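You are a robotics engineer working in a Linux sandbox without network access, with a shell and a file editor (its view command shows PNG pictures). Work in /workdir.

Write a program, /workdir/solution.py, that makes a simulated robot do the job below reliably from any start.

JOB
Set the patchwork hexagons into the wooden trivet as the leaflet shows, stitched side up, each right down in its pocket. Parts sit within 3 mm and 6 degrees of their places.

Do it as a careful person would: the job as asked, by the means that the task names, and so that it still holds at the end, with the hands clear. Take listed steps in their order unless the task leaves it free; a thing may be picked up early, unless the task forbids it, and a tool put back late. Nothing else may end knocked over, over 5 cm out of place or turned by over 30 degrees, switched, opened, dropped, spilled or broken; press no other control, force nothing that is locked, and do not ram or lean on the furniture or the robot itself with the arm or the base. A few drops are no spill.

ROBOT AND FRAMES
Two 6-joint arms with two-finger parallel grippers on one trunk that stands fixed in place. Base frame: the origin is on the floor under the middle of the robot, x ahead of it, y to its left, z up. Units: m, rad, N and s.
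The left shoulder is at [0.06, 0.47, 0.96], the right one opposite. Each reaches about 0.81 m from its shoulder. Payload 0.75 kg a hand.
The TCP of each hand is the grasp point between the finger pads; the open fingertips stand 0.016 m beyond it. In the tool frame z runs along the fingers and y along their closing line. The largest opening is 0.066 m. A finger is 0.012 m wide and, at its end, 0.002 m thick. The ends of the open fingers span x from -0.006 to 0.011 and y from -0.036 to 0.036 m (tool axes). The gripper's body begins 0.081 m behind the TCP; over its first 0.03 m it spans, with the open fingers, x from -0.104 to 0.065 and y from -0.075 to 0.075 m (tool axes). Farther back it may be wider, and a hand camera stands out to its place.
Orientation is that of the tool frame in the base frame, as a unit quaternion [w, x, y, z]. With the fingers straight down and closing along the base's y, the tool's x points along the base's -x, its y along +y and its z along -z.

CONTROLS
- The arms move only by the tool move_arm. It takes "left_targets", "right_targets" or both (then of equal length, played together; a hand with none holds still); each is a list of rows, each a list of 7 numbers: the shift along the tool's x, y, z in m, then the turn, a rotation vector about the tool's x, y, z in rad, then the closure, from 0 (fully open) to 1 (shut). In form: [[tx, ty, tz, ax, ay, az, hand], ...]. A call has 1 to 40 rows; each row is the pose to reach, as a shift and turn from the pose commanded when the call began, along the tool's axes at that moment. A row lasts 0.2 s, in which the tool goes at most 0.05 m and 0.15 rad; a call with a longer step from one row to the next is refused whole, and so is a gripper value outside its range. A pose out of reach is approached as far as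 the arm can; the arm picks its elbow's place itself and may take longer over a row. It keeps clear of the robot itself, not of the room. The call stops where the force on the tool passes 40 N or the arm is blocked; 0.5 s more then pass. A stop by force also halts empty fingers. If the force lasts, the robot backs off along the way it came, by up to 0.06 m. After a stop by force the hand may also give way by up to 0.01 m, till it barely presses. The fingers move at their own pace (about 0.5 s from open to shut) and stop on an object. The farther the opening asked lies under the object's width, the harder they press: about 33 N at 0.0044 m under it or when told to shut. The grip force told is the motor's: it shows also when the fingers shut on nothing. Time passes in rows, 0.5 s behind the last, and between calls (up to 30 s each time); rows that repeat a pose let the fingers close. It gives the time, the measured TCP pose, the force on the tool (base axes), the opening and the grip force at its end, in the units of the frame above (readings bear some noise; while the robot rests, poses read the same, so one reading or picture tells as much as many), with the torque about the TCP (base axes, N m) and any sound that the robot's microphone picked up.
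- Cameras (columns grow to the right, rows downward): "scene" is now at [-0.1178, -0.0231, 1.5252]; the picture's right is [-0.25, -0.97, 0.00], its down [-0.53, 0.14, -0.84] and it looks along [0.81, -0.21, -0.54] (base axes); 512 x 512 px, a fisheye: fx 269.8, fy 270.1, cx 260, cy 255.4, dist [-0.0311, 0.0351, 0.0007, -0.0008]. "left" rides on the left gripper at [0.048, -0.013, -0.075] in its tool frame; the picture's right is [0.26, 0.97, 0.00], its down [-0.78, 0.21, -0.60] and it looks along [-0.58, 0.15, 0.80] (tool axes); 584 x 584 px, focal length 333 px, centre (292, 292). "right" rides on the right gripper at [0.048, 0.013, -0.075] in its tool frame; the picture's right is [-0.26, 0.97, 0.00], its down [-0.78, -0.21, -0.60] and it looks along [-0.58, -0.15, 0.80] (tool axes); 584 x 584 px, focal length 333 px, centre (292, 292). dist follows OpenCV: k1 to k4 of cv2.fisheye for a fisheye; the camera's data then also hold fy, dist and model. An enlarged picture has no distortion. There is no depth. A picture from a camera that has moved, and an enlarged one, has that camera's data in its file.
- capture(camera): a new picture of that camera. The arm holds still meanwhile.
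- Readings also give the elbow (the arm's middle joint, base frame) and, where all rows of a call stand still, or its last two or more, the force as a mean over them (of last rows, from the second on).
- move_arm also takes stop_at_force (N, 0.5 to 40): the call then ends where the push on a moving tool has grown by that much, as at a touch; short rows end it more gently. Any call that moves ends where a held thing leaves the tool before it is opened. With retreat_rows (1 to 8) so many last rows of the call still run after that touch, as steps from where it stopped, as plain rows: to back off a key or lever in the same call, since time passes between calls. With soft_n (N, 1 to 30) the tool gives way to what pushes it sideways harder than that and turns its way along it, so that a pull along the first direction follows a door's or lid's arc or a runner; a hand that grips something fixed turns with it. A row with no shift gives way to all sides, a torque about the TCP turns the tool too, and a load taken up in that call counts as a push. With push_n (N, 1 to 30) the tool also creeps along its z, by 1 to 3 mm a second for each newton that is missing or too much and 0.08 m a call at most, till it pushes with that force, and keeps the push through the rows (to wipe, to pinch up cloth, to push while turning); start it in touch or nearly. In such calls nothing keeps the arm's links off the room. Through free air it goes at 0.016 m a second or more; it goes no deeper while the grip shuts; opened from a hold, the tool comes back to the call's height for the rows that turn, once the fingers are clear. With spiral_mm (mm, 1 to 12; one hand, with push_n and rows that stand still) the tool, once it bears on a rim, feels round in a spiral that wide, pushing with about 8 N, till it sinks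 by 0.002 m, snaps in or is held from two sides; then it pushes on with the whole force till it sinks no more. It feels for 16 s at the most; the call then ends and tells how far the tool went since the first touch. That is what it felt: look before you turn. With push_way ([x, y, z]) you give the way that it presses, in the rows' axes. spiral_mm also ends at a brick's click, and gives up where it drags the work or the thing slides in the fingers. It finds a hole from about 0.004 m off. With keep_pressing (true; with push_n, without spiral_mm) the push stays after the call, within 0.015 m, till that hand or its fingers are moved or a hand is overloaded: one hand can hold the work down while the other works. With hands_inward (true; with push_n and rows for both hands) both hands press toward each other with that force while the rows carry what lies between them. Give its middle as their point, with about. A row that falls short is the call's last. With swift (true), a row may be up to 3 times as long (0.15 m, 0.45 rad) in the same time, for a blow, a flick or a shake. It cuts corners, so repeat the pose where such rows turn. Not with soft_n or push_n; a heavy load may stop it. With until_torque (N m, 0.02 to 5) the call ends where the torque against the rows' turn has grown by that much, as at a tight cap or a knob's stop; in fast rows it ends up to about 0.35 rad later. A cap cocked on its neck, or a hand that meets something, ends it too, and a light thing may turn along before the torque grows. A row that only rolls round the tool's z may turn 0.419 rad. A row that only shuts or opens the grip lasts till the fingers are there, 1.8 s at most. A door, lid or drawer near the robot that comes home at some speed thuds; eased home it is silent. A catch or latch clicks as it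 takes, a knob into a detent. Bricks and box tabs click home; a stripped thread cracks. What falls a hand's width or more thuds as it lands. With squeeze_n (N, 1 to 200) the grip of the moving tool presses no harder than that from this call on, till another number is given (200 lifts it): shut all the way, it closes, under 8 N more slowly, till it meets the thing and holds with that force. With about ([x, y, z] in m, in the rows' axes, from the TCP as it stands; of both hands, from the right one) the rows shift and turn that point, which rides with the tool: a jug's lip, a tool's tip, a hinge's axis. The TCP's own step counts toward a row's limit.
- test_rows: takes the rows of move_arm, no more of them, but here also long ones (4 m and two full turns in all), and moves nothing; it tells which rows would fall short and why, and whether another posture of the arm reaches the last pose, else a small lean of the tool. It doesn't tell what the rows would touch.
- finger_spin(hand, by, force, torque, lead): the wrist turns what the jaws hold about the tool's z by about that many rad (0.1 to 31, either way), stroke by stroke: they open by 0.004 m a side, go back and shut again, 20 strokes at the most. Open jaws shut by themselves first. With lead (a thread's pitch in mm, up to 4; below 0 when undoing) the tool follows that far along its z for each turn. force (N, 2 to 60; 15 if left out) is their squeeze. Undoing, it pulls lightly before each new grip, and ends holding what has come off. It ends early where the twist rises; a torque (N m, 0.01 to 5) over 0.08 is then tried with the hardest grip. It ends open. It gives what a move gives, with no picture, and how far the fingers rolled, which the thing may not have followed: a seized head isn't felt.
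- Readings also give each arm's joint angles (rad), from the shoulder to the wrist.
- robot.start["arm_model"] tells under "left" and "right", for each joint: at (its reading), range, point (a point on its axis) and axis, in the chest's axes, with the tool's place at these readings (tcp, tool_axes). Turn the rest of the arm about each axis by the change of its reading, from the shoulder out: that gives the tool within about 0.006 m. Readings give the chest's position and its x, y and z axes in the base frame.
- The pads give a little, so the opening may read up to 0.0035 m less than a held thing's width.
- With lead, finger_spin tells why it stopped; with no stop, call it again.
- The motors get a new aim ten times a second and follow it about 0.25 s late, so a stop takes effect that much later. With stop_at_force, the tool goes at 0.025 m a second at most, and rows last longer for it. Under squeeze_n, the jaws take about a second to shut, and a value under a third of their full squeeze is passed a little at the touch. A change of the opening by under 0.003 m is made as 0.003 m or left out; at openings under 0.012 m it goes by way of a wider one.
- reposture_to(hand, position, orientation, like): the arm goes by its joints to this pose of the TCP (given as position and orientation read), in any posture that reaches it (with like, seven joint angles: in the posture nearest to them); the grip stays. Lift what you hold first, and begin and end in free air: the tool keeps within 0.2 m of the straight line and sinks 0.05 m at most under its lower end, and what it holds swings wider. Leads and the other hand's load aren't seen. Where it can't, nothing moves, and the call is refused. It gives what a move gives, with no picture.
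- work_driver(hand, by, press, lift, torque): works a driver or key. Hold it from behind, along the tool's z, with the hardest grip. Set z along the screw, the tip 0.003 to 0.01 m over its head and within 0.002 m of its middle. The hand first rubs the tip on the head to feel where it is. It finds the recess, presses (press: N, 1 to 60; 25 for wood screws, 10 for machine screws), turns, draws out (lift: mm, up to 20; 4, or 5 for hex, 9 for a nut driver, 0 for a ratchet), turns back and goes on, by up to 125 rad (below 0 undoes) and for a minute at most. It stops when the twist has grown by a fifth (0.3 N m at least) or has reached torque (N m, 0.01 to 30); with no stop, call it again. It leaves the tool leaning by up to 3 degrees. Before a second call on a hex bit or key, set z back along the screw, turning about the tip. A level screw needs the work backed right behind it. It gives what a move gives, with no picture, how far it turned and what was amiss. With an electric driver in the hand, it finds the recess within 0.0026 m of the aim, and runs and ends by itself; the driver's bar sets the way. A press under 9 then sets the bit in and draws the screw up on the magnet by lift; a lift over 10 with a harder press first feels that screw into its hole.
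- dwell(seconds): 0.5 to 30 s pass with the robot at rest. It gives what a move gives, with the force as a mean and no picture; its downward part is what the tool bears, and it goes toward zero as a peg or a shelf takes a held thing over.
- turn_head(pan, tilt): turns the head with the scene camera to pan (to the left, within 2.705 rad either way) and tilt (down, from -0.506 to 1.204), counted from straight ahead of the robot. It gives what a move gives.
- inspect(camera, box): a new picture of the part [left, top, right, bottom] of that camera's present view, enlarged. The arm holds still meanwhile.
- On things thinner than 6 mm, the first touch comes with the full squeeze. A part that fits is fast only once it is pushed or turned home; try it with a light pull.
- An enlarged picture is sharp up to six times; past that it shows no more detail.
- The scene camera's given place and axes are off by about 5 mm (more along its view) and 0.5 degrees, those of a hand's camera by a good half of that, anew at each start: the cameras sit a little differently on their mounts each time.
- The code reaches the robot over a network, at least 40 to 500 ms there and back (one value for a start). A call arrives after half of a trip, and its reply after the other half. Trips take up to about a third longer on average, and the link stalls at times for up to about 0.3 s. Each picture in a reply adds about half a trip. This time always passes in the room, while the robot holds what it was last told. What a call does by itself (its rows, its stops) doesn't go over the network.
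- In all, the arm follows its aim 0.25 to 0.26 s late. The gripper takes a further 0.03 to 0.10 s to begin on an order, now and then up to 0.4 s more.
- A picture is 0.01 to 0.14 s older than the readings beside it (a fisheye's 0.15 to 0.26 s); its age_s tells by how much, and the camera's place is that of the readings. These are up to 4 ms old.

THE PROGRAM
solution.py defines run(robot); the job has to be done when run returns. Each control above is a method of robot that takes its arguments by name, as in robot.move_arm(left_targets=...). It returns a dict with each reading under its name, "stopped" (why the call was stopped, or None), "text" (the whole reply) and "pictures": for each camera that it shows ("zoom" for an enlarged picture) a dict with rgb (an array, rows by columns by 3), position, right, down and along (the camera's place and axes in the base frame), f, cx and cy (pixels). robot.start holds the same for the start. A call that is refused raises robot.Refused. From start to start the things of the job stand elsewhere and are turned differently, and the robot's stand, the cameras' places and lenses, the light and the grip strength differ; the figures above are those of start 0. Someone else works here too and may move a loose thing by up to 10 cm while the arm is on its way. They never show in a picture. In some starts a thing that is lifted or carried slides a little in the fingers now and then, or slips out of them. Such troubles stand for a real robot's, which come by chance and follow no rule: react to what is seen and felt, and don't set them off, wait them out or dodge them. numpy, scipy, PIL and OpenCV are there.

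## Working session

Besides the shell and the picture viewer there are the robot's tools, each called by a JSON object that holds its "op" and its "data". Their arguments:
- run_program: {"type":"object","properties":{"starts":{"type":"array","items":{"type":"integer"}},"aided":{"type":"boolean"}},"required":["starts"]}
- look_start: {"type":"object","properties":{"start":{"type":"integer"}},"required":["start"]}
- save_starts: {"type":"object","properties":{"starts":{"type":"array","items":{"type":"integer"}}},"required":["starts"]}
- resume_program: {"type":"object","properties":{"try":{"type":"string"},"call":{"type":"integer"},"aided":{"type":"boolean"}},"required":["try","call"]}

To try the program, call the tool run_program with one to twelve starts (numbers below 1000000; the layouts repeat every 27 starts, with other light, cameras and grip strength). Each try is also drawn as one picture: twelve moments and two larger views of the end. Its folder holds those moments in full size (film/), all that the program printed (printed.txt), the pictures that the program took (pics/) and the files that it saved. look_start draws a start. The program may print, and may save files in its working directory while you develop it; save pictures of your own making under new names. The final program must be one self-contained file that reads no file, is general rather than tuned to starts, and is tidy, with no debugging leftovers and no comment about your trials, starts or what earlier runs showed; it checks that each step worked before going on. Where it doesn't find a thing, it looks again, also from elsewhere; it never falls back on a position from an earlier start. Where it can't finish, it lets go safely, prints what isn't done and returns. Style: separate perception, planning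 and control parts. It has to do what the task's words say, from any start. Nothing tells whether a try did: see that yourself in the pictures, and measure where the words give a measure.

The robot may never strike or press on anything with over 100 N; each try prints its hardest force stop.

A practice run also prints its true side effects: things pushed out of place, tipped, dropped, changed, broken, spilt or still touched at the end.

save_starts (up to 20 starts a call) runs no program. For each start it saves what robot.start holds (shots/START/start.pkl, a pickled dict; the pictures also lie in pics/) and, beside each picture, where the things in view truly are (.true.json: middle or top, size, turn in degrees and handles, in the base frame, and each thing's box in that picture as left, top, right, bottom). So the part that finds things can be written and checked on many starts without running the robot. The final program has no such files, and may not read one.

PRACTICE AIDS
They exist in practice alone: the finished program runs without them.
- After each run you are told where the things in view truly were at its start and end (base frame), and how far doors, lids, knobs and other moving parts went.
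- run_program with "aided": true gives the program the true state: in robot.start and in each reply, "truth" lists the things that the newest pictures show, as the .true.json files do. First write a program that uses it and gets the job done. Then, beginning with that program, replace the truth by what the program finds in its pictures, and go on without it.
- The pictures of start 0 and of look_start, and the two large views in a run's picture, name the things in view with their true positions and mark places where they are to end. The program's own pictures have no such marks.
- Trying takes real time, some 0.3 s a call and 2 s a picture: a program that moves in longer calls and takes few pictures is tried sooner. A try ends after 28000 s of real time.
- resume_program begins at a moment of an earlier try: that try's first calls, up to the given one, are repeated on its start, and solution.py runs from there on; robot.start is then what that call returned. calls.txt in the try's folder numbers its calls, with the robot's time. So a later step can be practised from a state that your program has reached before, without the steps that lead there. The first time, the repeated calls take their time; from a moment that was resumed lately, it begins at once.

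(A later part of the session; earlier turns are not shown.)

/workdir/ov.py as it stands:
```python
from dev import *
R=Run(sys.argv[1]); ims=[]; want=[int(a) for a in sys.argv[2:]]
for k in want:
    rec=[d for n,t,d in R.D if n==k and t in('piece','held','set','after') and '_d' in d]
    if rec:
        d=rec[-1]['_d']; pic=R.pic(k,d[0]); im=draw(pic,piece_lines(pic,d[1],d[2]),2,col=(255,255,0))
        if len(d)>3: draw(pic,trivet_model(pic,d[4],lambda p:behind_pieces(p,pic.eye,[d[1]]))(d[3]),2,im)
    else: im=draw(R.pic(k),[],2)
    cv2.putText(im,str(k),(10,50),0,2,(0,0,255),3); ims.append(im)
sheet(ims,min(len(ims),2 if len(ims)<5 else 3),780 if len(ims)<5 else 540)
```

View /workdir/my/a.png

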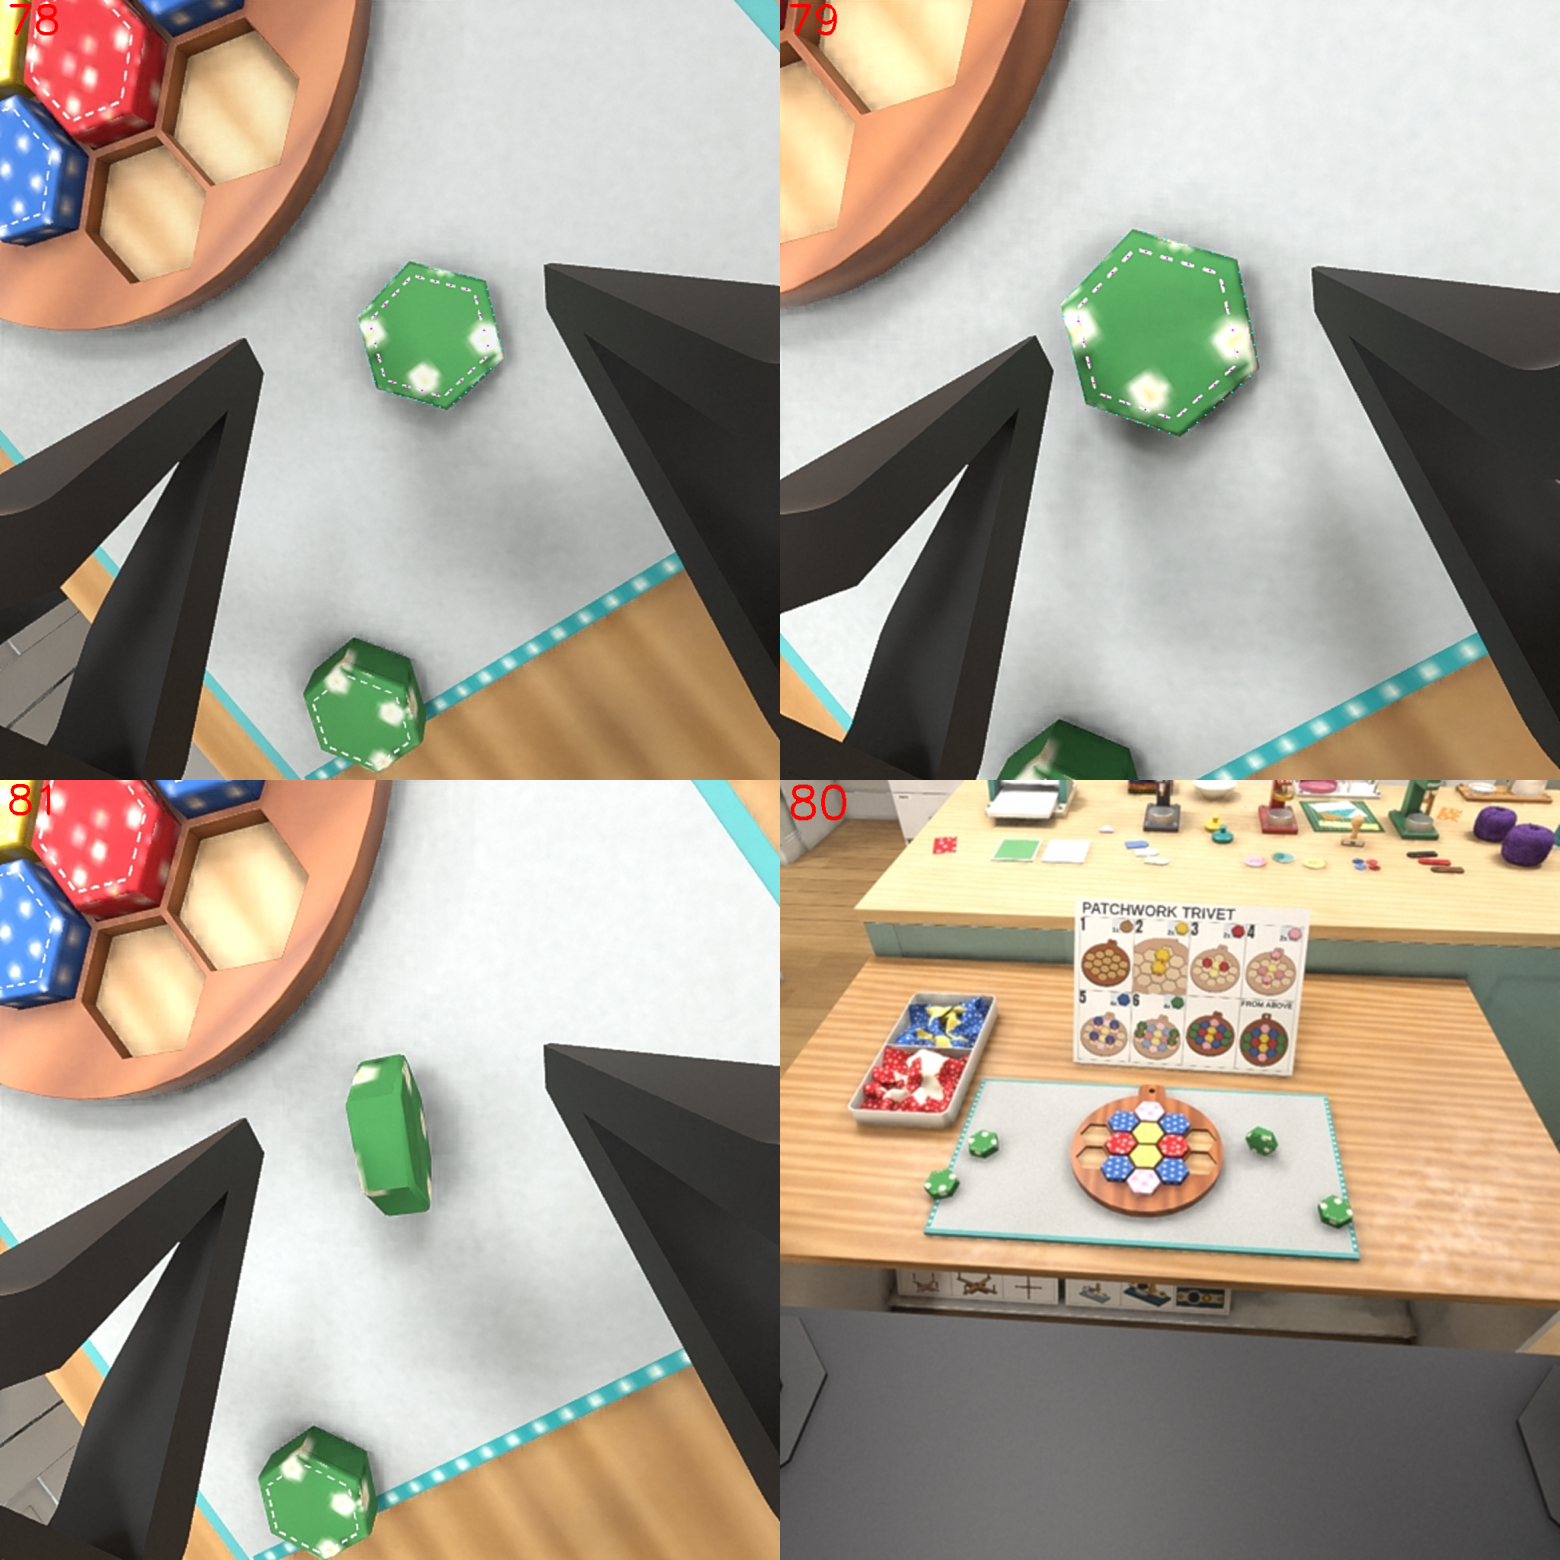

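```bash
cd /workdir && grep -v '^$' runs/010_start15/printed.txt | grep -v ' move \| swing\|tfit\| held \| piece \|mount' | cut -c1-150 | sed 's/survey tv=/sv /; s/ miss=//; s/  */ /g' | head -230
```

```text
#2 sv [ 0.543 -0.012] yaw=-0.4 q=0.5106 p=y1.41 y1.37~ r1.27~ r1.26~ p1.30~ p0.91~ b1.45 b1.37~ b1.33~ b1.23~ g1.32 g1.25~ g1.21~ g1.20~ spots=
#2 PLAN side=left lean=28.0 pocket=(-0.5, 0) cost=0.01 at=[0.591 0.173 0.765] col=yellow
#4 shut o=0.0451
#5 set[ 14.7 -9.6 34.8 | -2.1 1.0 -4.6]
#6 set[ -3.6 -0.9 11.2 | -0.3 0.9 0.2]
#7 set[ -2.5 -2.1 6.9 | -0.1 0.6 0.2]
#8 set[ -0.7 -3.2 7.0 | -0.6 0.1 0.3]
#9 set[ 0.8 -1.7 7.5 | -1.6 0.3 -0.2]
#10 set[ -0.2 -0.6 1.8 | 0.1 -0.7 -0.1]
#11 SEATED pocket=(-0.5, 0)[ 0.1 -0.4 -0.7 | -0.6 1.6 0.3]
#12 sv [ 0.543 -0.011] yaw=-0.1 q=0.5118 p=y1.38~ r1.26~ r1.25~ p1.29~ p0.91~ b1.45 b1.38~ b1.33~ b1.25~ g1.32 g1.24~ g1.20~ g1.20~ spots=70
#12 PLAN side=left lean=37.0 pocket=None cost=1.8085 at=[0.701 0.159 0.765] col=yellow
#14 shut o=0.0452
#16 sv [ 0.543 -0.011] yaw=0.0 q=0.508 p=y1.32~ r1.26~ r1.26~ p1.27~ p0.92~ b1.45 b1.36~ b1.33~ b1.26~ g1.32 g1.23~ g1.21~ g1.19~ spots=86
#16 PLAN side=right lean=28.0 pocket=(0.5, 0) cost=0.0148 at=[ 0.419 -0.138 0.765] col=yellow
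#18 shut o=0.0451
#19 set[ -2.0 -16.9 34.0 | 0.6 -3.6 -1.2]
#20 set[ 2.0 -3.7 7.7 | 1.1 0.3 -0.1]
#21 set[ -1.7 -0.7 9.3 | 2.0 0.5 0.0]
#22 set[ 0.3 -0.5 0.9 | 2.3 -0.1 0.2]
#23 SEATED pocket=(0.5, 0)[ 0.4 -0.0 -1.3 | 1.1 0.5 0.7]
#24 sv [ 0.543 -0.012] yaw=-0.4 q=0.5218 p=r1.27~ r1.26~ p1.30~ p0.92~ b1.45 b1.38~ b1.33~ b1.22~ g1.32 g1.24~ g1.20~ g1.19~ spots=99
#24 PLAN side=right lean=33.0 pocket=(0, -1) cost=0.0225 at=[ 0.67 -0.199 0.765] col=red
#26 shut o=0.0456
#27 set[ -4.2 -1.6 29.2 | -1.4 1.0 1.0]
#28 set[ -0.3 -1.0 8.6 | 0.8 0.6 0.1]
#29 set[ 0.3 0.2 4.0 | 0.0 -0.2 0.3]
#30 SEATED pocket=(0, -1)[ 0.6 -0.1 -0.7 | -1.3 1.9 0.5]
#31 sv [ 0.543 -0.012] yaw=-0.4 q=0.5643 p=r1.26~ p1.30~ p0.92~ b1.45 b1.38~ b1.33~ b1.25~ g1.31 g1.25~ g1.20~ g1.20~ spots=131
#31 PLAN side=right lean=37.0 pocket=(0, 1) cost=0.4955 at=[ 0.546 -0.282 0.765] col=red
#33 shut o=0.0451
#34 set[ -5.3 8.6 54.0 | 0.6 1.6 -0.2]
#35 set[ -2.3 2.8 21.0 | 1.3 0.8 0.3]
#36 set[ -0.6 2.4 13.7 | 0.2 0.4 -0.2]
#37 set[ -1.3 -0.1 5.4 | 0.2 -0.0 0.4]
#38 set[ -0.1 0.5 3.4 | 0.2 -0.1 -0.3]
#39 SEATED pocket=(0, 1)[ -0.7 0.3 0.8 | -3.1 -1.3 -0.5]
#40 sv [ 0.543 -0.011] yaw=-0.6 q=0.5833 p=p1.27~ p0.92~ b1.45 b1.38~ b1.33~ b1.26~ g1.31 g1.23~ g1.22~ g1.20~ spots=138
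#40 PLAN side=left lean=28.0 pocket=(-1.5, 0) cost=0.01 at=[0.51 0.15 0.765] col=pink
#41 PLAN side=left lean=22.0 pocket=(-1.5, 0) cost=0.258 at=[0.522 0.141 0.765] col=pink
#43 shut o=0.0451
#44 set[ 2.7 -10.5 31.7 | -1.3 -0.4 -0.9]
#45 set[ -2.4 -1.7 7.1 | -1.5 -0.8 0.1]
#46 set[ -0.4 0.5 4.0 | -0.1 0.1 0.1]
#47 SEATED pocket=(-1.5, 0)[ -0.2 0.6 -0.5 | -0.8 0.8 -0.0]
#48 sv [ 0.543 -0.011] yaw=-0.6 q=0.5752 p=p0.92~ b1.45 b1.38~ b1.32~ b1.23~ g1.31 g1.24~ g1.21~ g1.20~ spots=164
#48 PLAN side=right lean=44.0 pocket=(1.5, 0) cost=0.9086 at=[ 0.625 -0.424 0.765] col=pink
#49 PLAN side=right lean=40.0 pocket=(1.5, 0) cost=1.1295 at=[ 0.627 -0.428 0.765] col=pink
#50 PLAN side=right lean=44.0 pocket=(1.5, 0) cost=0.8922 at=[ 0.632 -0.438 0.765] col=pink
#52 shut o=0.0459
#53 set[ -7.3 0.1 35.9 | 0.7 -3.5 -3.0]
#54 set[ 2.7 2.9 11.9 | 0.3 -1.9 -0.8]
#55 set[ -0.6 0.8 10.3 | 0.9 -1.5 0.7]
#56 set[ -1.2 0.9 5.8 | -0.4 0.4 -0.4]
#57 set[ -0.8 -1.1 8.2 | -0.3 -0.6 -0.1]
#58 set[ -0.2 0.5 8.5 | 1.2 -1.9 -0.1]
#59 set[ -1.9 2.9 5.4 | -0.7 -0.3 -0.5]
#60 set[ 1.9 -1.9 10.0 | 1.8 -1.0 0.6]
#61 set[ -0.1 0.8 7.3 | -0.7 -0.6 -0.7]
#62 set[ -1.4 3.8 7.2 | 0.2 -2.1 0.6]
#63 set[ -1.2 0.7 8.8 | 0.8 -0.1 0.2]
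#64 set[ 0.4 3.2 7.9 | -0.4 -0.1 -1.0]
#65 sv [ 0.539 -0.014] yaw=-1.2 q=0.5768 p=p0.50~ b1.44~ b1.39~ b1.33~ b1.25~ g1.31 g1.25~ g1.20~ g1.16~ spots=161
#66 set[ -0.4 -1.1 37.4 | -1.1 2.6 2.4]
#67 set[ -0.8 1.9 15.3 | 0.5 0.4 0.3]
#68 set[ -1.0 0.8 7.4 | 0.7 -0.2 0.1]
#69 set[ -1.3 2.0 7.4 | 0.3 0.4 -0.0]
#70 set[ -2.1 2.0 7.3 | 1.2 0.1 0.2]
#71 set[ -1.7 3.1 7.1 | 0.1 0.0 0.2]
#72 set[ -1.1 1.3 10.6 | -0.2 0.6 -0.3]
#73 set[ -1.5 2.9 6.8 | 0.6 0.0 -0.0]
#74 set[ -0.2 0.1 10.1 | -0.6 0.2 -0.1]
#75 set[ -2.1 0.2 7.9 | 0.9 -0.4 0.5]
#76 set[ -0.3 1.4 7.4 | 0.8 0.3 -0.4]
#77 set[ -3.1 2.6 6.6 | -0.4 0.2 0.1]
#78 sv [ 0.536 -0.016] yaw=-1.5 q=0.5619 p=p0.49~ b1.46~ b1.40~ b1.34~ b1.26~ g1.31 g1.25~ g1.22~ g1.16~ spots=172
#79 set[ 0.3 -2.7 38.9 | 0.3 -0.2 -0.4]
#80 set[ 1.3 1.0 11.4 | 0.3 -0.0 0.0]
#81 set[ -0.7 1.4 7.6 | 1.6 -0.4 0.3]
#82 set[ -0.1 2.5 7.2 | 0.4 0.2 -0.2]
#83 set[ -1.4 1.9 7.2 | 0.5 0.1 0.1]
#84 set[ 1.0 2.9 6.5 | -0.2 0.8 0.0]
#85 set[ 1.1 -0.5 10.3 | 0.0 0.2 -0.3]
#86 set[ -1.0 1.5 7.4 | 1.0 0.0 -0.2]
#87 set[ -2.4 -0.2 7.6 | 0.0 0.3 0.3]
#88 set[ -3.4 1.4 7.5 | 0.6 -0.1 0.2]
#89 set[ 0.5 -1.6 11.4 | -0.7 -0.3 -0.2]
#90 set[ -2.9 2.1 7.5 | 0.1 0.1 0.5]
#91 sv [ 0.535 -0.017] yaw=-1.7 q=0.569 p=p0.50~ b1.43~ b1.39~ b1.33~ b1.24~ g1.30 g1.24~ g1.20~ g1.16~ spots=172
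#93 sv [ 0.535 -0.017] yaw=-1.7 q=0.5706 p=p0.90~ b1.44~ b1.40~ b1.33~ b1.25~ g1.32 g1.23~ g1.21~ g1.20~ spots=170
#93 PLAN side=right lean=40.0 pocket=(1.5, 0) cost=0.2735 at=[ 0.633 -0.433 0.765] col=pink
#95 shut o=0.0459
#96 set[ 3.0 4.7 39.1 | -5.9 -2.1 -1.8]
#97 set[ -4.4 -0.3 10.5 | -0.3 0.9 1.2]
#98 set[ 1.5 -1.1 9.0 | -0.2 -0.4 -0.1]
#99 set[ -1.6 1.6 6.5 | 0.4 -0.0 0.0]
#100 set[ 1.1 2.0 6.5 | 0.2 -0.3 0.0]
#101 set[ 1.8 2.6 6.3 | 0.4 0.1 -0.0]
#102 set[ 1.8 -1.0 10.9 | 0.1 0.5 -0.6]
#103 set[ 0.1 1.7 6.4 | 0.3 0.1 -0.1]
#104 ASKEW pocket=(1.5, 0)[ -1.9 0.2 -4.3 | 14.7 -9.4 -0.3]
#105 sv [ 0.535 -0.017] yaw=-1.8 q=0.5605 p=p0.95~ b1.44~ b1.39~ b1.33~ b1.24~ g1.32 g1.24~ g1.21~ g1.21~ spots=172
#105 PLAN side=right lean=40.0 pocket=(1.5, 0) cost=0.5045 at=[ 0.602 -0.019 0.782] col=pink
#106 ASKEW pocket=(1.5, 0)[ 0.1 -0.0 -3.4 | 5.1 4.5 0.2]
#107 shut o=0.0451
#108 set[ -5.3 -0.4 29.9 | 0.4 1.6 1.8]
#109 set[ 3.5 0.7 11.0 | -0.2 0.1 -0.8]
#110 set[ 0.1 -1.2 10.4 | 2.8 1.1 -0.1]
#111 set[ 1.9 1.3 4.5 | 1.0 -0.6 -0.2]
#112 set[ -1.3 0.5 2.3 | 3.9 0.5 0.4]
#113 ASKEW pocket=(1.5, 0)[ -0.2 -0.1 -2.2 | 4.0 1.9 -0.2]
#114 sv [ 0.534 -0.018] yaw=-2.4 q=0.5682 p=p0.96~ b1.43~ b1.40~ b1.33~ b1.23~ g1.31 g1.23~ g1.22~ g1.21~ spots=180
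#114 PLAN side=right lean=40.0 pocket=(1.5, 0) cost=0.2625 at=[ 0.601 -0.023 0.782] col=pink
#115 ASKEW pocket=(1.5, 0)[ -0.0 0.0 -2.9 | 16.6 1.0 -1.0]
#118 shut o=0.0
#119 sv [ 0.534 -0.018] yaw=-2.4 q=0.574 p=p0.96~ b1.43~ b1.39~ b1.33~ b1.24~ g1.31 g1.24~ g1.21~ g1.20~ spots=180
#119 PLAN side=right lean=40.0 pocket=(1.5, 0) cost=0.2625 at=[ 0.601 -0.022 0.782] col=pink
#120 ASKEW pocket=(1.5, 0)[ 0.1 -1.0 -4.1 | 25.9 1.5 -0.8]
#124 sv [ 0.534 -0.018] yaw=-2.4 q=0.5706 p=p0.96~ b1.43~ b1.39~ b1.33~ b1.25~ g1.31 g1.23~ g1.22~ g1.20~ spots=179
#124 PLAN side=right lean=40.0 pocket=(1.5, 0) cost=0.2626 at=[ 0.601 -0.023 0.782] col=pink
#125 ASKEW pocket=(1.5, 0)[ -1.1 0.3 -5.5 | 14.4 -11.1 -1.4]
#125 PLAN side=left lean=28.0 pocket=None cost=7.5138 at=[ 0.609 -0.019 0.766] col=pink
#126 ASKEW pocket=(1.5, 0)[ 1.0 0.1 -3.2 | 6.4 8.0 0.3]
#126 PLAN side=right lean=33.0 pocket=(1.5, 0) cost=2.7371 at=[ 0.609 -0.017 0.77 ] col=pink
#127 SEATED pocket=(1.5, 0)[ -0.2 0.0 -1.8 | 1.2 -0.5 -0.7]
#128 sv [ 0.533 -0.018] yaw=-2.4 q=0.5679 p=b1.43~ b1.39~ b1.33~ b1.23~ g1.31 g1.23~ g1.21~ g1.21~ spots=180
#128 PLAN side=left lean=33.0 pocket=(-1, 1) cost=0.3551 at=[0.647 0.272 0.765] col=blue
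#130 shut o=0.0451
#131 set[ 1.7 12.6 41.8 | 3.8 1.3 -0.7]
#132 set[ -3.5 -0.8 13.7 | 1.1 0.7 0.1]
#133 set[ -2.2 -0.5 11.4 | 0.2 0.3 0.0]
#134 set[ 0.5 -0.0 1.8 | -0.4 -0.9 0.1]
#135 SEATED pocket=(-1, 1)[ -0.3 0.0 -0.5 | -3.0 -0.5 0.4]
#136 sv [ 0.536 -0.02 ] yaw=-2.7 q=0.5899 p=b1.43~ b1.39~ b1.23~ g1.31 g1.24~ g1.21~ g1.20~ spots=188
#136 PLAN side=right lean=33.0 pocket=(-1, -1) cost=0.3551 at=[ 0.506 -0.187 0.765] col=blue
#138 shut o=0.045
#139 set[ -3.8 4.2 46.7 | 2.4 1.1 -0.8]
#140 set[ -1.5 -0.9 11.1 | -0.2 0.8 0.5]
#141 set[ -0.4 0.2 4.2 | -0.3 0.2 0.2]
#142 SEATED pocket=(-1, -1)[ -0.3 -0.1 -1.4 | 2.1 -2.2 0.3]
#143 sv [ 0.537 -0.018] yaw=-3.2 q=0.5942 p=b1.38~ b1.24~ g1.31 g1.23~ g1.22~ g1.21~ spots=209
#143 PLAN side=left lean=33.0 pocket=(1, 1) cost=0.4652 at=[0.427 0.175 0.765] col=blue
#145 shut o=0.0451
#146 set[ -9.0 -5.0 28.0 | -2.7 2.2 0.2]
#147 set[ 1.3 -2.3 6.7 | -1.2 -0.6 -0.1]
#148 set[ -0.6 -0.3 3.5 | 0.4 0.0 -0.2]
#149 ASKEW pocket=(1, 1)[ -0.4 0.3 -1.6 | 1.9 4.2 0.1]
#150 sv [ 0.536 -0.019] yaw=-3.0 q=0.5975 p=b1.22~ b1.02~ g1.31 g1.23~ g1.20~ g1.20~ spots=256
#150 PLAN side=left lean=33.0 pocket=(1, 1) cost=0.9498 at=[0.581 0.021 0.782] col=blue
#151 ASKEW pocket=(1, 1)[ -0.5 0.3 -2.8 | 2.0 4.7 0.1]
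#152 shut o=0.0334
#153 sv [ 0.536 -0.019] yaw=-3.1 q=0.5986 p=b1.23~ b1.02~ g1.32 g1.25~ g1.20~ g1.20~ spots=256
#153 PLAN side=left lean=33.0 pocket=(1, 1) cost=0.9515 at=[0.58 0.021 0.782] col=blue
#154 ASKEW pocket=(1, 1)[ 0.5 -0.1 -2.8 | 2.8 4.5 0.1]
#155 shut o=0.045
#156 set[ 2.3 2.4 34.9 | -0.4 3.5 -0.1]
#157 set[ -0.6 -0.2 4.4 | -1.0 0.6 -0.2]
#158 SEATED pocket=(1, 1)[ -0.2 -0.1 -1.0 | 0.4 2.8 -0.0]
#159 sv [ 0.534 -0.018] yaw=-2.5 q=0.6093 p=b1.22~ g1.32 g1.24~ g1.20~ g1.20~ spots=255
#159 PLAN side=right lean=33.0 pocket=(1, -1) cost=0.8658 at=[ 0.385 -0.218 0.765] col=blue
#161 shut o=0.0451
#162 set[ -8.9 -4.1 19.8 | -2.5 0.2 -0.2]
#163 set[ 1.9 -0.4 10.0 | -0.1 1.4 0.1]
#164 set[ 0.2 0.1 3.4 | 0.8 -0.2 0.4]
#165 SEATED pocket=(1, -1)[ 0.6 -0.0 -2.3 | 3.3 -1.3 -0.2]
#166 sv [ 0.534 -0.017] yaw=-2.4 q=0.6318 p=g1.32 g1.24~ g1.21~ g1.20~ spots=278
#166 PLAN side=right lean=28.0 pocket=(0.5, -2) cost=0.01 at=[ 0.588 -0.197 0.765] col=green
#168 shut o=0.0451
#169 set[ -5.5 -2.9 27.8 | -1.7 0.7 -0.1]
#170 set[ -1.3 -2.4 6.2 | -0.1 0.9 0.2]
#171 set[ 0.3 0.5 2.4 | -0.3 -0.7 0.4]
#172 SEATED pocket=(0.5, -2)[ -0.1 0.3 -0.1 | 0.0 -1.9 0.6]
#173 sv [ 0.534 -0.017] yaw=-2.5 q=0.6213 p=g1.24~ g1.21~ g1.20~ spots=331
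#173 PLAN side=left lean=28.0 pocket=(-0.5, 2) cost=0.0241 at=[0.55 0.258 0.765] col=green
#175 shut o=0.0451
#176 set[ 6.3 10.4 30.1 | 4.2 2.1 0.0]
#177 set[ 2.0 -3.9 7.0 | 1.2 -0.9 0.3]
#178 set[ 1.7 -3.1 6.6 | -0.5 -0.9 -0.1]
#179 set[ 0.7 -0.5 13.1 | -0.3 -0.0 -0.3]
#180 set[ 0.2 -0.4 1.4 | -0.6 -0.2 0.3]
#181 SEATED pocket=(-0.5, 2)[ 0.3 -0.3 -0.2 | 0.8 0.2 -0.0]
#182 sv [ 0.534 -0.017] yaw=-2.5 q=0.6176 p=g1.21~ g1.20~ spots=347
#182 PLAN side=right lean=28.0 pocket=(-0.5, -2) cost=0.4917 at=[ 0.462 -0.38 0.765] col=green
#183 PLAN side=right lean=28.0 pocket=(-0.5, -2) cost=0.4509 at=[ 0.457 -0.391 0.765] col=green
#184 PLAN side=right lean=28.0 pocket=(-0.5, -2) cost=0.5012 at=[ 0.474 -0.387 0.765] col=green
#186 shut o=0.0451
#187 set[ -7.7 1.3 49.5 | 2.0 3.0 -0.5]
#188 set[ -0.7 0.5 10.3 | -0.6 0.4 0.6]
#189 set[ 1.3 0.4 5.1 | 1.4 0.0 -0.4]
#190 set[ 0.6 -0.3 3.9 | 0.2 -0.1 -0.3]
#191 SEATED pocket=(-0.5, -2)[ 0.4 -0.1 -0.8 | 1.2 -1.6 0.0]
#192 sv [ 0.535 -0.016] yaw=-2.4 q=0.6193 p=g1.19~ spots=342
#192 PLAN side=left lean=33.0 pocket=(0.5, 2) cost=0.5464 at=[0.464 0.274 0.765] col=green
#193 PLAN side=left lean=33.0 pocket=(0.5, 2) cost=0.6897 at=[0.455 0.267 0.765] col=green
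#195 shut o=0.0451
#196 set[ 2.7 -3.6 28.0 | -0.6 0.8 0.3]
#197 set[ 0.7 0.2 11.5 | 0.9 0.5 0.3]
#198 set[ -0.5 -0.4 1.8 | 0.5 -1.7 0.2]
#199 SEATED pocket=(0.5, 2)[ -0.2 0.1 0.0 | -0.6 2.3 0.2]
#200 check pocket=(-0.5, 0)[ 0.1 -0.0 -0.0 | 0.0 0.0 -0.1] sc=0.4014
#200 check pocket=(0.5, 0)[ -0.9 -0.2 -0.0 | -0.0 -0.0 0.2] sc=0.5933
#200 check pocket=(0, -1)[ 0.2 0.5 -0.0 | 0.0 0.0 0.3] sc=0.6095
#200 check pocket=(0, 1)[ -0.0 -0.8 -0.0 | -0.0 0.0 -0.2] sc=0.6379
#200 check pocket=(-1.5, 0)[ 1.0 -0.3 -0.0 | -0.0 -0.0 0.1] sc=0.1334
#200 check pocket=(1.5, 0)[ -1.4 -0.6 -0.0 | 0.0 -0.0 -0.3] sc=0.367
#200 check pocket=(-1, 1)[ 0.5 -0.7 -0.0 | -0.0 0.0 0.1] sc=0.5432
#200 check pocket=(-1, -1)[ 0.7 0.5 -0.0 | 0.0 0.0 0.2] sc=0.5398
#200 check pocket=(1, 1)[ -0.9 -0.6 -0.0 | 0.0 0.0 -0.8] sc=0.6951
#200 check pocket=(1, -1)[ -0.6 -0.1 -0.0 | -0.0 0.0 -0.6] sc=0.7573
#200 check pocket=(0.5, -2)[ -0.3 0.8 -0.0 | 0.0 0.0 0.3] sc=0.5156
#200 check pocket=(-0.5, 2)[ -0.4 -1.6 -0.0 | -0.0 0.0 0.2] sc=0.4271
#200 check pocket=(-0.5, -2)[ 0.2 0.4 -0.0 | 0.0 0.0 -0.2] sc=0.5505
#200 check pocket=(0.5, 2)[ -0.2 -1.8 -0.0 | -0.0 0.0 -0.8] sc=0.5466
{'reposture_to': (56, 475), 'turn_head': (1, 3), 'capture': (174, 430), 'inspect': (26, 71), 'move_arm': (257, 2520)}
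real 3558 cpu 61 pictures 200 
```

```bash
cd /workdir && export OMP_NUM_THREADS=1; grep -v '^$' runs/010_start15/printed.txt | grep '^#5[2-9] \|^#6[0-4] ' | grep -v tfit | cut -c1-200; python ov.py 010_start15 58 61 104 127
```

```text
#52 piece d=[  3.1  -4.1  -1.0 |  1.0  -3.0   0.9] sc=0.5792 st=0.4679
#52 move side=r n=1 err=[  2.0   2.1   0.3 |  0.2  -0.2  -0.2] o=0.0601
#52 shut o=0.0459
#52 move side=r n=3 err=[ -0.9  -2.0  -1.2 |  0.1   0.1  -0.6] o=0.0458
#52 move side=r n=21 err=[ -0.4  -1.1   1.1 |  0.1   0.2  -0.2] o=0.0458
#53 held slip=[ -1.9   2.0   3.4 | -1.0  -3.8  -3.0] sc=0.5605 st=0.6278 sight=[ 20.0   0.9   0.9 |  1.2   1.6   0.3]
#53 set miss=[ -7.3   0.1  35.9 |  0.7  -3.5  -3.0]
#53 move side=r n=3 err=[  4.2   0.4   5.3 |  0.3  -0.8  -0.0] o=0.0458
#54 held slip=[  0.0   0.1  -0.3 |  0.1   0.5   0.3] sc=0.5322 st=0.6209 sight=[ 21.3   1.9   5.3 |  1.6   1.0   0.2]
#54 set miss=[  2.7   2.9  11.9 |  0.3  -1.9  -0.8]
#54 move side=r n=1 err=[  0.2  -0.5  -3.9 | -0.1   0.4   0.3] o=0.0458
#55 held slip=[ -0.0   0.3  -0.7 |  0.9   0.6   0.2] sc=0.5282 st=0.4885 sight=[ 21.2   0.9   2.0 |  1.3   1.2   0.0]
#55 set miss=[ -0.6   0.8  10.3 |  0.9  -1.5   0.7]
#55 move side=r n=11 err=[ -0.8   2.1   4.7 |  0.2  -0.4  -0.0] o=0.0458
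#56 held slip=[ -0.0  -0.1   0.1 | -0.2  -0.2   0.1] sc=0.5306 st=0.5187 sight=[ 20.5   0.8   1.9 |  1.1   0.3   0.5]
#56 set miss=[ -1.2   0.9   5.8 | -0.4   0.4  -0.4]
#56 move side=r n=11 err=[ -0.7  -0.2   4.5 |  0.3  -0.3  -0.3] o=0.0458
#57 held slip=[  0.1  -0.2   0.7 | -0.9  -0.3  -0.2] sc=0.4918 st=0.6087 sight=[ 20.9   0.9   1.6 |  1.3   0.7  -0.0]
#57 set miss=[ -0.8  -1.1   8.2 | -0.3  -0.6  -0.1]
#57 move side=r n=11 err=[  0.4   0.2   6.2 |  0.6  -0.6  -0.3] o=0.0458
#58 held slip=[ -0.0   0.1  -0.2 |  0.1   0.2   0.2] sc=0.4902 st=0.6107 sight=[ 21.0   0.6   2.0 |  1.2   1.1  -0.1]
#58 set miss=[ -0.2   0.5   8.5 |  1.2  -1.9  -0.1]
#58 move side=r n=11 err=[  0.5   1.8   5.1 |  0.7  -0.4   0.0] o=0.0458
#59 held slip=[ -0.8   1.4  -1.5 | -1.2  -0.7  -0.4] sc=0.5151 st=0.2406 sight=[ 20.8   0.6   2.2 |  1.4   0.9   0.0]
#59 set miss=[ -1.9   2.9   5.4 | -0.7  -0.3  -0.5]
#59 move side=r n=1 err=[ -0.3  -1.7  -2.6 | -0.1   0.2  -0.0] o=0.0458
#60 held slip=[  0.8  -1.1   0.7 |  2.4   1.0   0.4] sc=0.5308 st=0.5021 sight=[ 20.6   0.7   1.4 |  1.3   0.6  -0.1]
#60 set miss=[  1.9  -1.9  10.0 |  1.8  -1.0   0.6]
#60 move side=r n=11 err=[  0.5   1.2   4.2 |  0.2  -0.1  -0.1] o=0.0458
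#61 held slip=[  0.1  -0.3   0.9 | -1.2  -0.4  -0.2] sc=0.4623 st=0.6198 sight=[ 20.1   0.6   1.8 |  1.5   1.0   0.2]
#61 set miss=[ -0.1   0.8   7.3 | -0.7  -0.6  -0.7]
#61 move side=r n=11 err=[  1.5   1.4   5.6 |  0.2  -0.6   0.1] o=0.0458
#62 held slip=[  0.0   0.0  -0.0 | -0.0  -0.0   0.2] sc=0.5136 st=0.6504 sight=[ 19.1  -0.6   1.7 |  1.3   0.5  -0.1]
#62 set miss=[ -1.4   3.8   7.2 |  0.2  -2.1   0.6]
#62 move side=r n=1 err=[  0.7   1.6  -0.6 | -0.3  -0.1   0.0] o=0.0458
#63 held slip=[ -0.1   0.2  -0.6 |  0.9   0.2   0.1] sc=0.5 st=0.5381 sight=[ 19.9  -0.2   3.2 |  1.3   0.5  -0.2]
#63 set miss=[ -1.2   0.7   8.8 |  0.8  -0.1   0.2]
#63 move side=r n=11 err=[  0.5   0.7   4.2 |  0.2  -0.3  -0.3] o=0.0458
#64 held slip=[  0.1  -0.3   0.8 | -0.7  -0.2  -0.3] sc=0.5432 st=0.6449 sight=[ 17.4  -1.7   2.2 |  1.3   0.3   0.2]
#64 set miss=[  0.4   3.2   7.9 | -0.4  -0.1  -1.0]
#64 move side=r n=1 err=[ -1.2  -1.0   1.8 |  0.4  -0.1  -0.1] o=0.0458
#64 move side=r n=24 err=[ -1.2   0.1  -1.2 |  0.1   0.1  -0.2] o=0.0451
```

View /workdir/my/a.png

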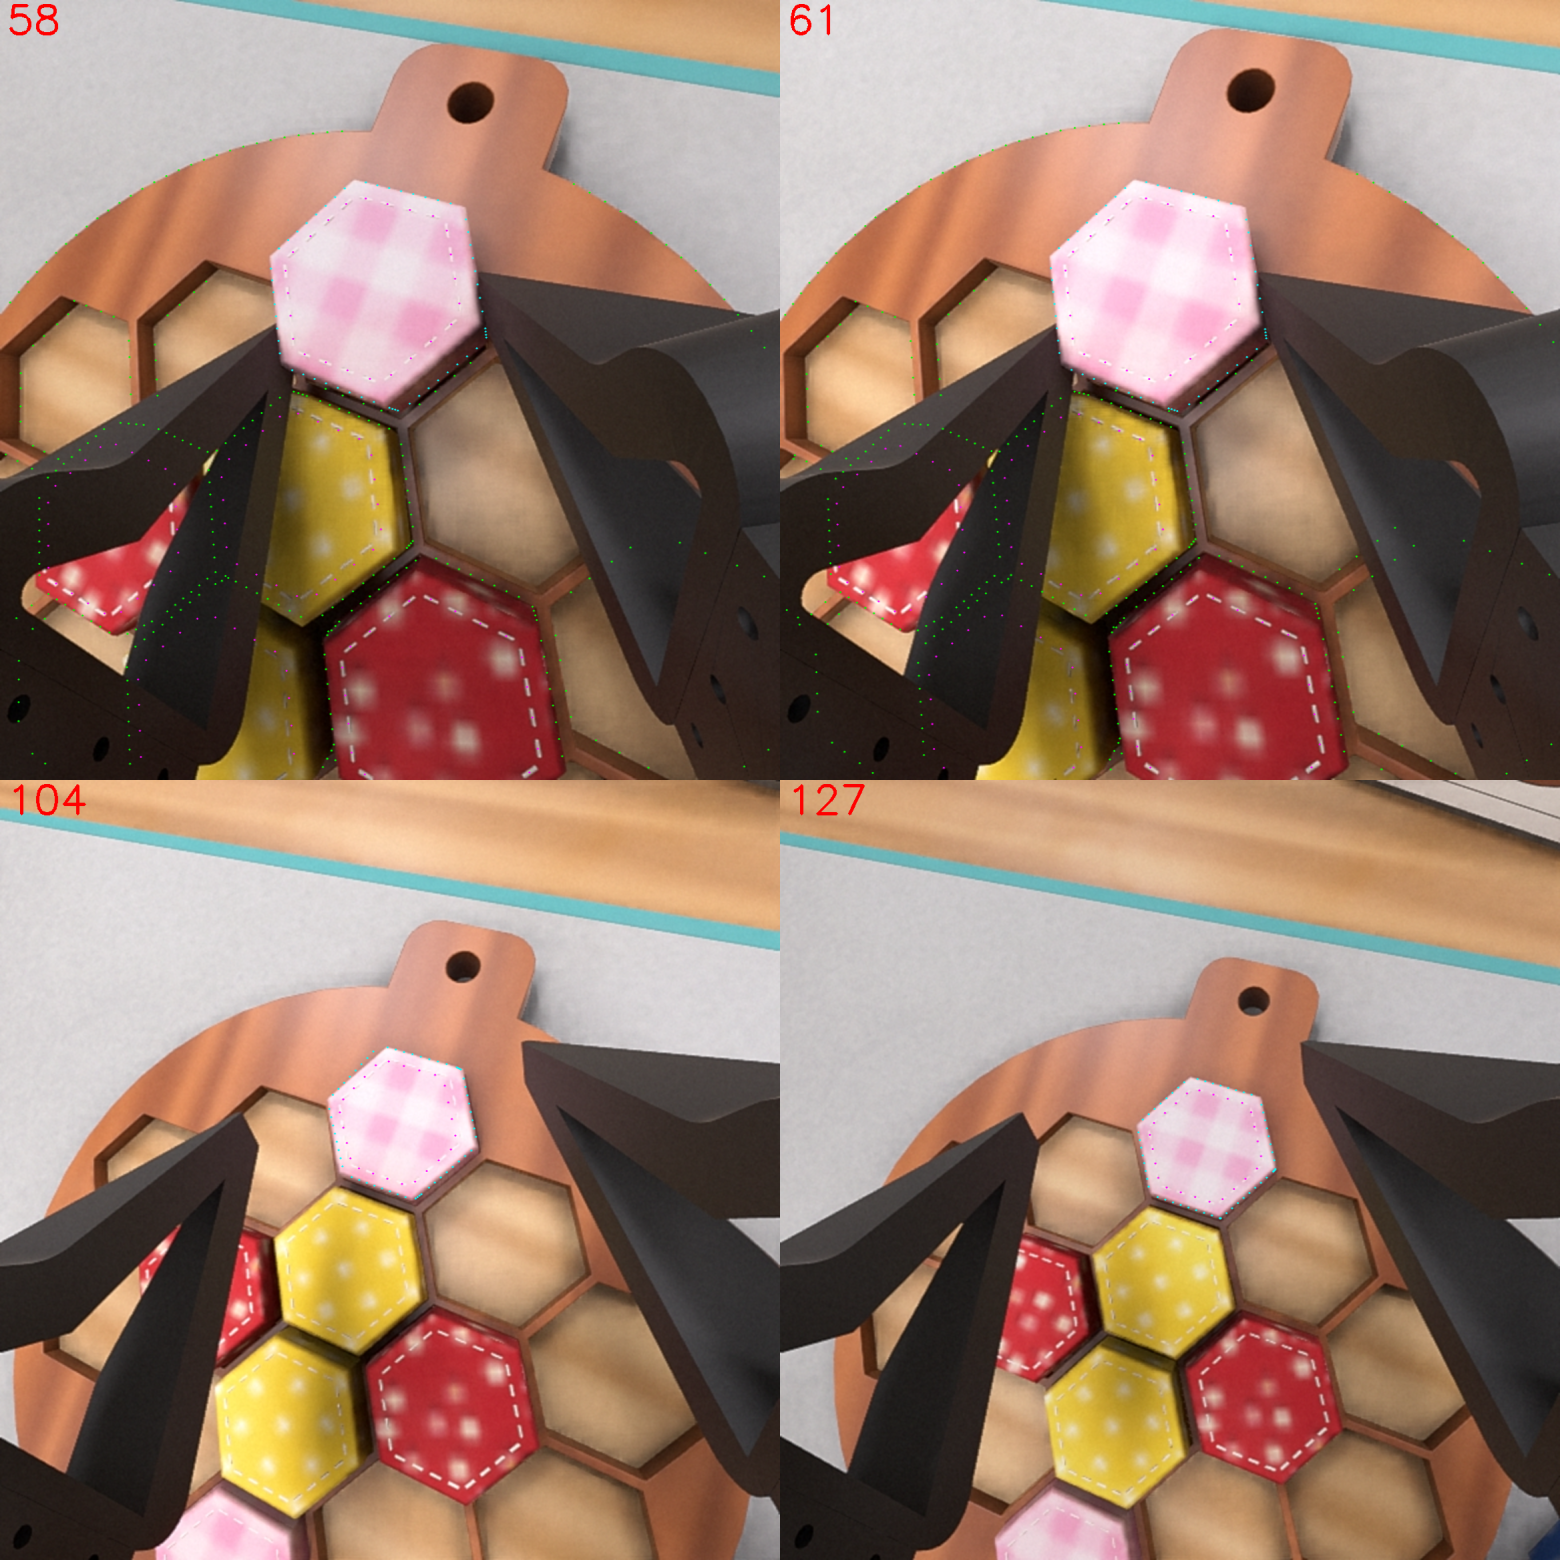

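```bash
cd /workdir && export OMP_NUM_THREADS=1; for s in 2 0 15; do echo == $s; grep -v '^$' runs/010_start$s/printed.txt | grep -v 'tfit\|swing\|survey' | awk '/PLAN/{col=$NF; lean=$4} / piece /{p=$0; n=0; e=""} / move /{n++; e=e " " substr($0,index($0,"err=")+4,19)} / shut /{s=$3; mv=e; pp=substr(p,index(p,"d="),20); w=1} / held /&&w{print $1, substr(col,5,1), lean, pp, "mv" mv, s, substr($0,index($0,"slip="),45); w=0}' | sed 's/  */ /g'; done
```

```text
== 2
#5 y lean=28.0 d=[ -1.1 1.5 -0.0 mv [ -1.3 0.7 0.4 o=0.0451 slip=[ -0.5 -0.4 0.3 | 0.4 -0.0 0.3] s
#13 y lean=28.0 d=[ -0.7 0.9 -0.2 mv [ -1.6 2.1 -0.9 o=0.0451 slip=[ -1.0 -0.1 0.1 | 2.1 0.6 0.2] s
#20 r lean=28.0 d=[ -3.1 3.0 0.8 mv [ -1.5 -1.7 -0.5 o=0.0451 slip=[ -3.0 1.8 1.2 | 0.2 0.2 0.4] s
#27 r lean=40.0 d=[ -1.0 1.5 0.4 mv [ 0.8 0.5 1.2 [ -0.5 -0.2 -0.7 o=0.0451 slip=[ 0.6 -0.9 -1.0 | -2.5 0.1 0.4] s
#34 p lean=28.0 d=[ -2.4 4.0 0.4 mv [ -0.6 -0.9 0.0 o=0.0451 slip=[ -0.7 -0.1 0.0 | 0.1 0.4 0.1] s
#41 p lean=33.0 d=[ -0.9 2.4 0.1 mv [ 1.0 0.3 0.7 o=0.0451 slip=[ 2.0 1.1 -2.3 | -2.4 -0.6 -1.0] s
#48 b lean=33.0 d=[ -0.7 1.6 0.1 mv [ 1.4 1.2 0.3 o=0.0451 slip=[ -0.9 -0.0 -0.1 | 0.9 0.7 0.0] s
#57 b lean=33.0 d=[ 0.7 2.0 0.1 mv [ 0.6 -0.6 1.1 o=0.0451 slip=[ -1.2 0.2 0.1 | -0.5 0.8 0.3] s
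#64 b lean=33.0 d=[ -4.5 2.4 0.2 mv [ 0.6 1.0 -0.2 o=0.0451 slip=[ -0.1 2.0 0.7 | 0.0 0.1 0.2] s
#72 b lean=28.0 d=[ -1.1 2.6 -0.6 mv [ -0.2 -2.3 -0.1 o=0.0451 slip=[ 3.9 0.8 0.4 | -0.2 0.7 0.1] s
#87 g lean=28.0 d=[ -1.3 0.6 -0.5 mv [ 0.7 0.5 -1.5 [ 2.4 -0.2 1.4 [ 2.4 0.2 1.5 o=0.0451 slip=[ 0.3 -0.2 0.2 | 0.8 -1.0 -0.1] s
#94 g lean=28.0 d=[ -2.2 2.0 -0.4 mv [ 0.7 -0.7 0.4 o=0.0451 slip=[ 0.6 -0.2 -0.2 | -0.0 -0.4 0.1] s
#101 g lean=28.0 d=[ -3.7 3.6 0.3 mv [ -1.3 0.0 -2.4 [ -2.1 1.7 -1.8 [ 0.7 -0.7 -2.0 o=0.0451 slip=[ 1.2 -0.2 0.2 | -0.4 0.5 -0.0] s
== 0
#5 y lean=28.0 d=[ 0.5 1.1 0.2 mv [ -1.3 0.2 -1.4 [ 2.0 0.2 1.2 [ 1.2 1.2 0.4 o=0.0453 slip=[ -0.6 0.3 1.2 | 0.3 0.9 0.5] s
#13 y lean=33.0 d=[ 0.4 0.3 0.6 mv [ -1.0 0.7 -1.8 [ 0.9 -0.3 -0.3 o=0.045 slip=[ -1.4 0.5 0.9 | -0.5 -0.4 -0.1] s
#20 r lean=37.0 d=[ -0.7 -0.6 0.3 mv [ -1.1 0.4 -1.4 [ -0.9 0.6 -1.7 [ 0.6 -0.2 0.8 o=0.045 slip=[ -0.6 0.7 1.3 | 0.8 0.2 -0.3] s
#28 r lean=28.0 d=[ -0.5 -0.7 0.0 mv [ 2.3 -0.5 0.4 o=0.0453 slip=[ 0.3 -0.1 0.1 | -0.3 0.5 0.1] s
#32 r lean=28.0 d=[ 0.9 0.6 0.4 mv [ 0.5 0.2 -0.5 o=0.0453 slip=[ 0.0 -0.1 0.2 | -0.1 0.4 0.0] s
#41 p lean=28.0 d=[ 1.1 1.1 0.7 mv [ 1.3 0.5 0.8 o=0.0453 slip=[ 0.2 1.0 1.0 | -0.7 2.0 0.1] s
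#48 p lean=33.0 d=[ -0.8 -2.3 -1.3 mv [ 0.4 -0.1 -0.2 o=0.045 slip=[ 0.0 -0.4 0.8 | -5.6 -0.2 -0.0] s
#52 p lean=40.0 d=[ 0.5 -0.3 1.2 mv [ 1.2 0.6 0.0 o=0.0453 slip=[ -1.0 0.4 0.8 | 0.6 0.9 -0.2] s
#62 b lean=33.0 d=[ 0.1 1.1 0.1 mv [ -1.9 0.2 -3.2 [ -0.7 0.0 -1.1 o=0.045 slip=[ -2.8 0.4 2.2 | 0.3 0.6 0.3] s
#70 b lean=33.0 d=[ -0.8 -0.6 -0.2 mv [ -0.1 0.4 1.1 o=0.0453 slip=[ -0.2 -0.6 -0.5 | -0.2 -0.1 -0.3] s
#77 b lean=42.0 d=[ -0.3 -1.0 0.1 mv [ -1.0 0.5 -0.4 o=0.0453 slip=[ 0.0 0.2 0.0 | 0.4 0.1 -0.2] s
#86 b lean=33.0 d=[ 0.8 -0.2 0.1 mv [ 0.7 -0.4 0.5 o=0.0453 slip=[ 0.4 -0.0 -0.2 | 0.4 -0.1 0.3] s
#93 g lean=28.0 d=[ -0.4 -0.7 0.3 mv [ 0.7 0.5 2.2 [ -0.0 -0.1 0.2 o=0.0453 slip=[ 0.1 -0.1 0.3 | 0.4 -0.0 -0.2] s
#101 g lean=28.0 d=[ 0.5 1.4 -0.3 mv [ 1.4 1.1 0.5 o=0.0453 slip=[ -1.7 -0.4 0.2 | -0.2 0.4 0.0] s
#108 g lean=33.0 d=[ -0.2 -0.9 -0.1 mv [ -0.9 -0.2 0.6 o=0.045 slip=[ 0.4 -0.3 0.5 | 1.4 -0.7 -0.4] s
#116 g lean=28.0 d=[ -0.2 1.1 -0.3 mv [ 0.2 -0.1 0.4 o=0.0453 slip=[ -0.5 -0.8 0.1 | 0.5 0.8 0.1] s
== 15
#5 y lean=28.0 d=[ 0.8 -0.2 1.6 mv [ -2.6 -0.6 -3.4 [ 1.8 -3.6 2.5 [ 2.1 -2.1 3.1 o=0.0451 slip=[ 1.4 -0.6 0.5 | -1.0 -1.1 -0.4] s
#15 y lean=37.0 d=[ 1.2 2.4 1.0 mv [ 1.0 -0.3 0.3 o=0.0452 slip=[ 0.1 1.3 1.2 | -0.5 -0.3 -0.4] s
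#19 y lean=28.0 d=[ 3.7 -0.0 2.9 mv [ -1.6 -1.1 0.1 o=0.0451 slip=[ 0.4 0.9 0.9 | -0.1 -0.9 -0.2] s
#27 r lean=33.0 d=[ 1.1 -2.7 1.0 mv [ -1.6 -0.2 -2.4 [ -0.2 -1.0 3.3 [ -1.7 -0.9 -0.4 o=0.0456 slip=[ -0.9 -0.6 0.1 | 0.3 -0.1 0.7] s
#34 r lean=37.0 d=[ 5.3 -2.7 1.9 mv [ 1.6 0.1 -0.5 o=0.0451 slip=[ -0.7 2.0 -1.1 | -2.6 0.3 0.2] s
#44 p lean=22.0 d=[ -1.9 0.1 1.3 mv [ 1.2 -1.4 3.2 [ 0.1 -0.5 -0.9 o=0.0451 slip=[ -0.9 0.9 0.0 | 0.6 1.1 0.0] s
#53 p lean=44.0 d=[ 3.1 -4.1 -1.0 mv [ 2.0 2.1 0.3 o=0.0459 slip=[ -1.9 2.0 3.4 | -1.0 -3.8 -3.0] s
#96 p lean=40.0 d=[ 2.2 -2.5 -1.1 mv [ -1.0 0.9 0.4 o=0.0459 slip=[ -0.7 5.0 3.4 | -6.1 -1.8 -1.0] s
#108 p lean=40.0 d=[ 4.0 -2.6 2.8 mv [ -3.2 1.0 0.4 [ -1.4 2.5 0.3 o=0.0451 slip=[ -0.1 0.5 -0.5 | -3.5 1.5 0.7] s
#131 b lean=33.0 d=[ 3.4 -0.7 0.1 mv [ -0.5 -0.2 -0.6 o=0.0451 slip=[ -0.7 0.6 -0.3 | 0.2 -0.1 0.1] s
#139 b lean=33.0 d=[ 4.7 -0.6 1.3 mv [ -1.6 -2.4 -3.0 [ 2.5 2.1 0.5 [ 2.2 2.5 2.4 o=0.045 slip=[ -3.3 -0.0 0.3 | 0.8 -0.5 0.0] s
#146 b lean=33.0 d=[ -1.2 1.3 -0.2 mv [ 0.4 -1.3 2.7 [ -1.4 0.2 -0.7 o=0.0451 slip=[ -1.2 0.8 0.7 | 0.2 0.7 0.4] s
#156 b lean=33.0 d=[ 1.0 0.9 2.8 mv [ -0.3 -0.0 7.4 [ 0.9 -0.6 7.8 [ 1.8 -1.6 7.6 o=0.045 slip=[ 0.0 1.3 2.2 | -0.0 3.8 -0.0] s
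#162 b lean=33.0 d=[ 3.9 -0.6 2.2 mv [ 1.9 1.1 2.0 [ 2.3 1.0 1.0 o=0.0451 slip=[ -1.0 0.5 0.5 | 0.4 -0.6 -0.1] s
#169 g lean=28.0 d=[ 1.5 -2.5 1.0 mv [ -1.8 2.2 1.2 o=0.0451 slip=[ -2.2 -0.2 -0.4 | 0.7 -0.2 0.2] s
#176 g lean=28.0 d=[ 2.8 -1.5 -0.1 mv [ -1.6 4.0 -6.0 [ 1.4 0.8 -1.2 [ 0.9 -1.2 1.1 o=0.0451 slip=[ -0.6 0.6 -4.4 | 1.5 1.1 -0.1] s
#187 g lean=28.0 d=[ 4.3 -5.4 2.0 mv [ 1.1 1.1 0.8 o=0.0451 slip=[ -1.3 0.3 0.7 | 0.3 -0.3 -0.2] s
#196 g lean=33.0 d=[ 3.2 0.1 0.5 mv [ -1.0 0.0 0.0 o=0.0451 slip=[ 0.2 0.6 0.3 | -0.0 0.6 0.4] s
```

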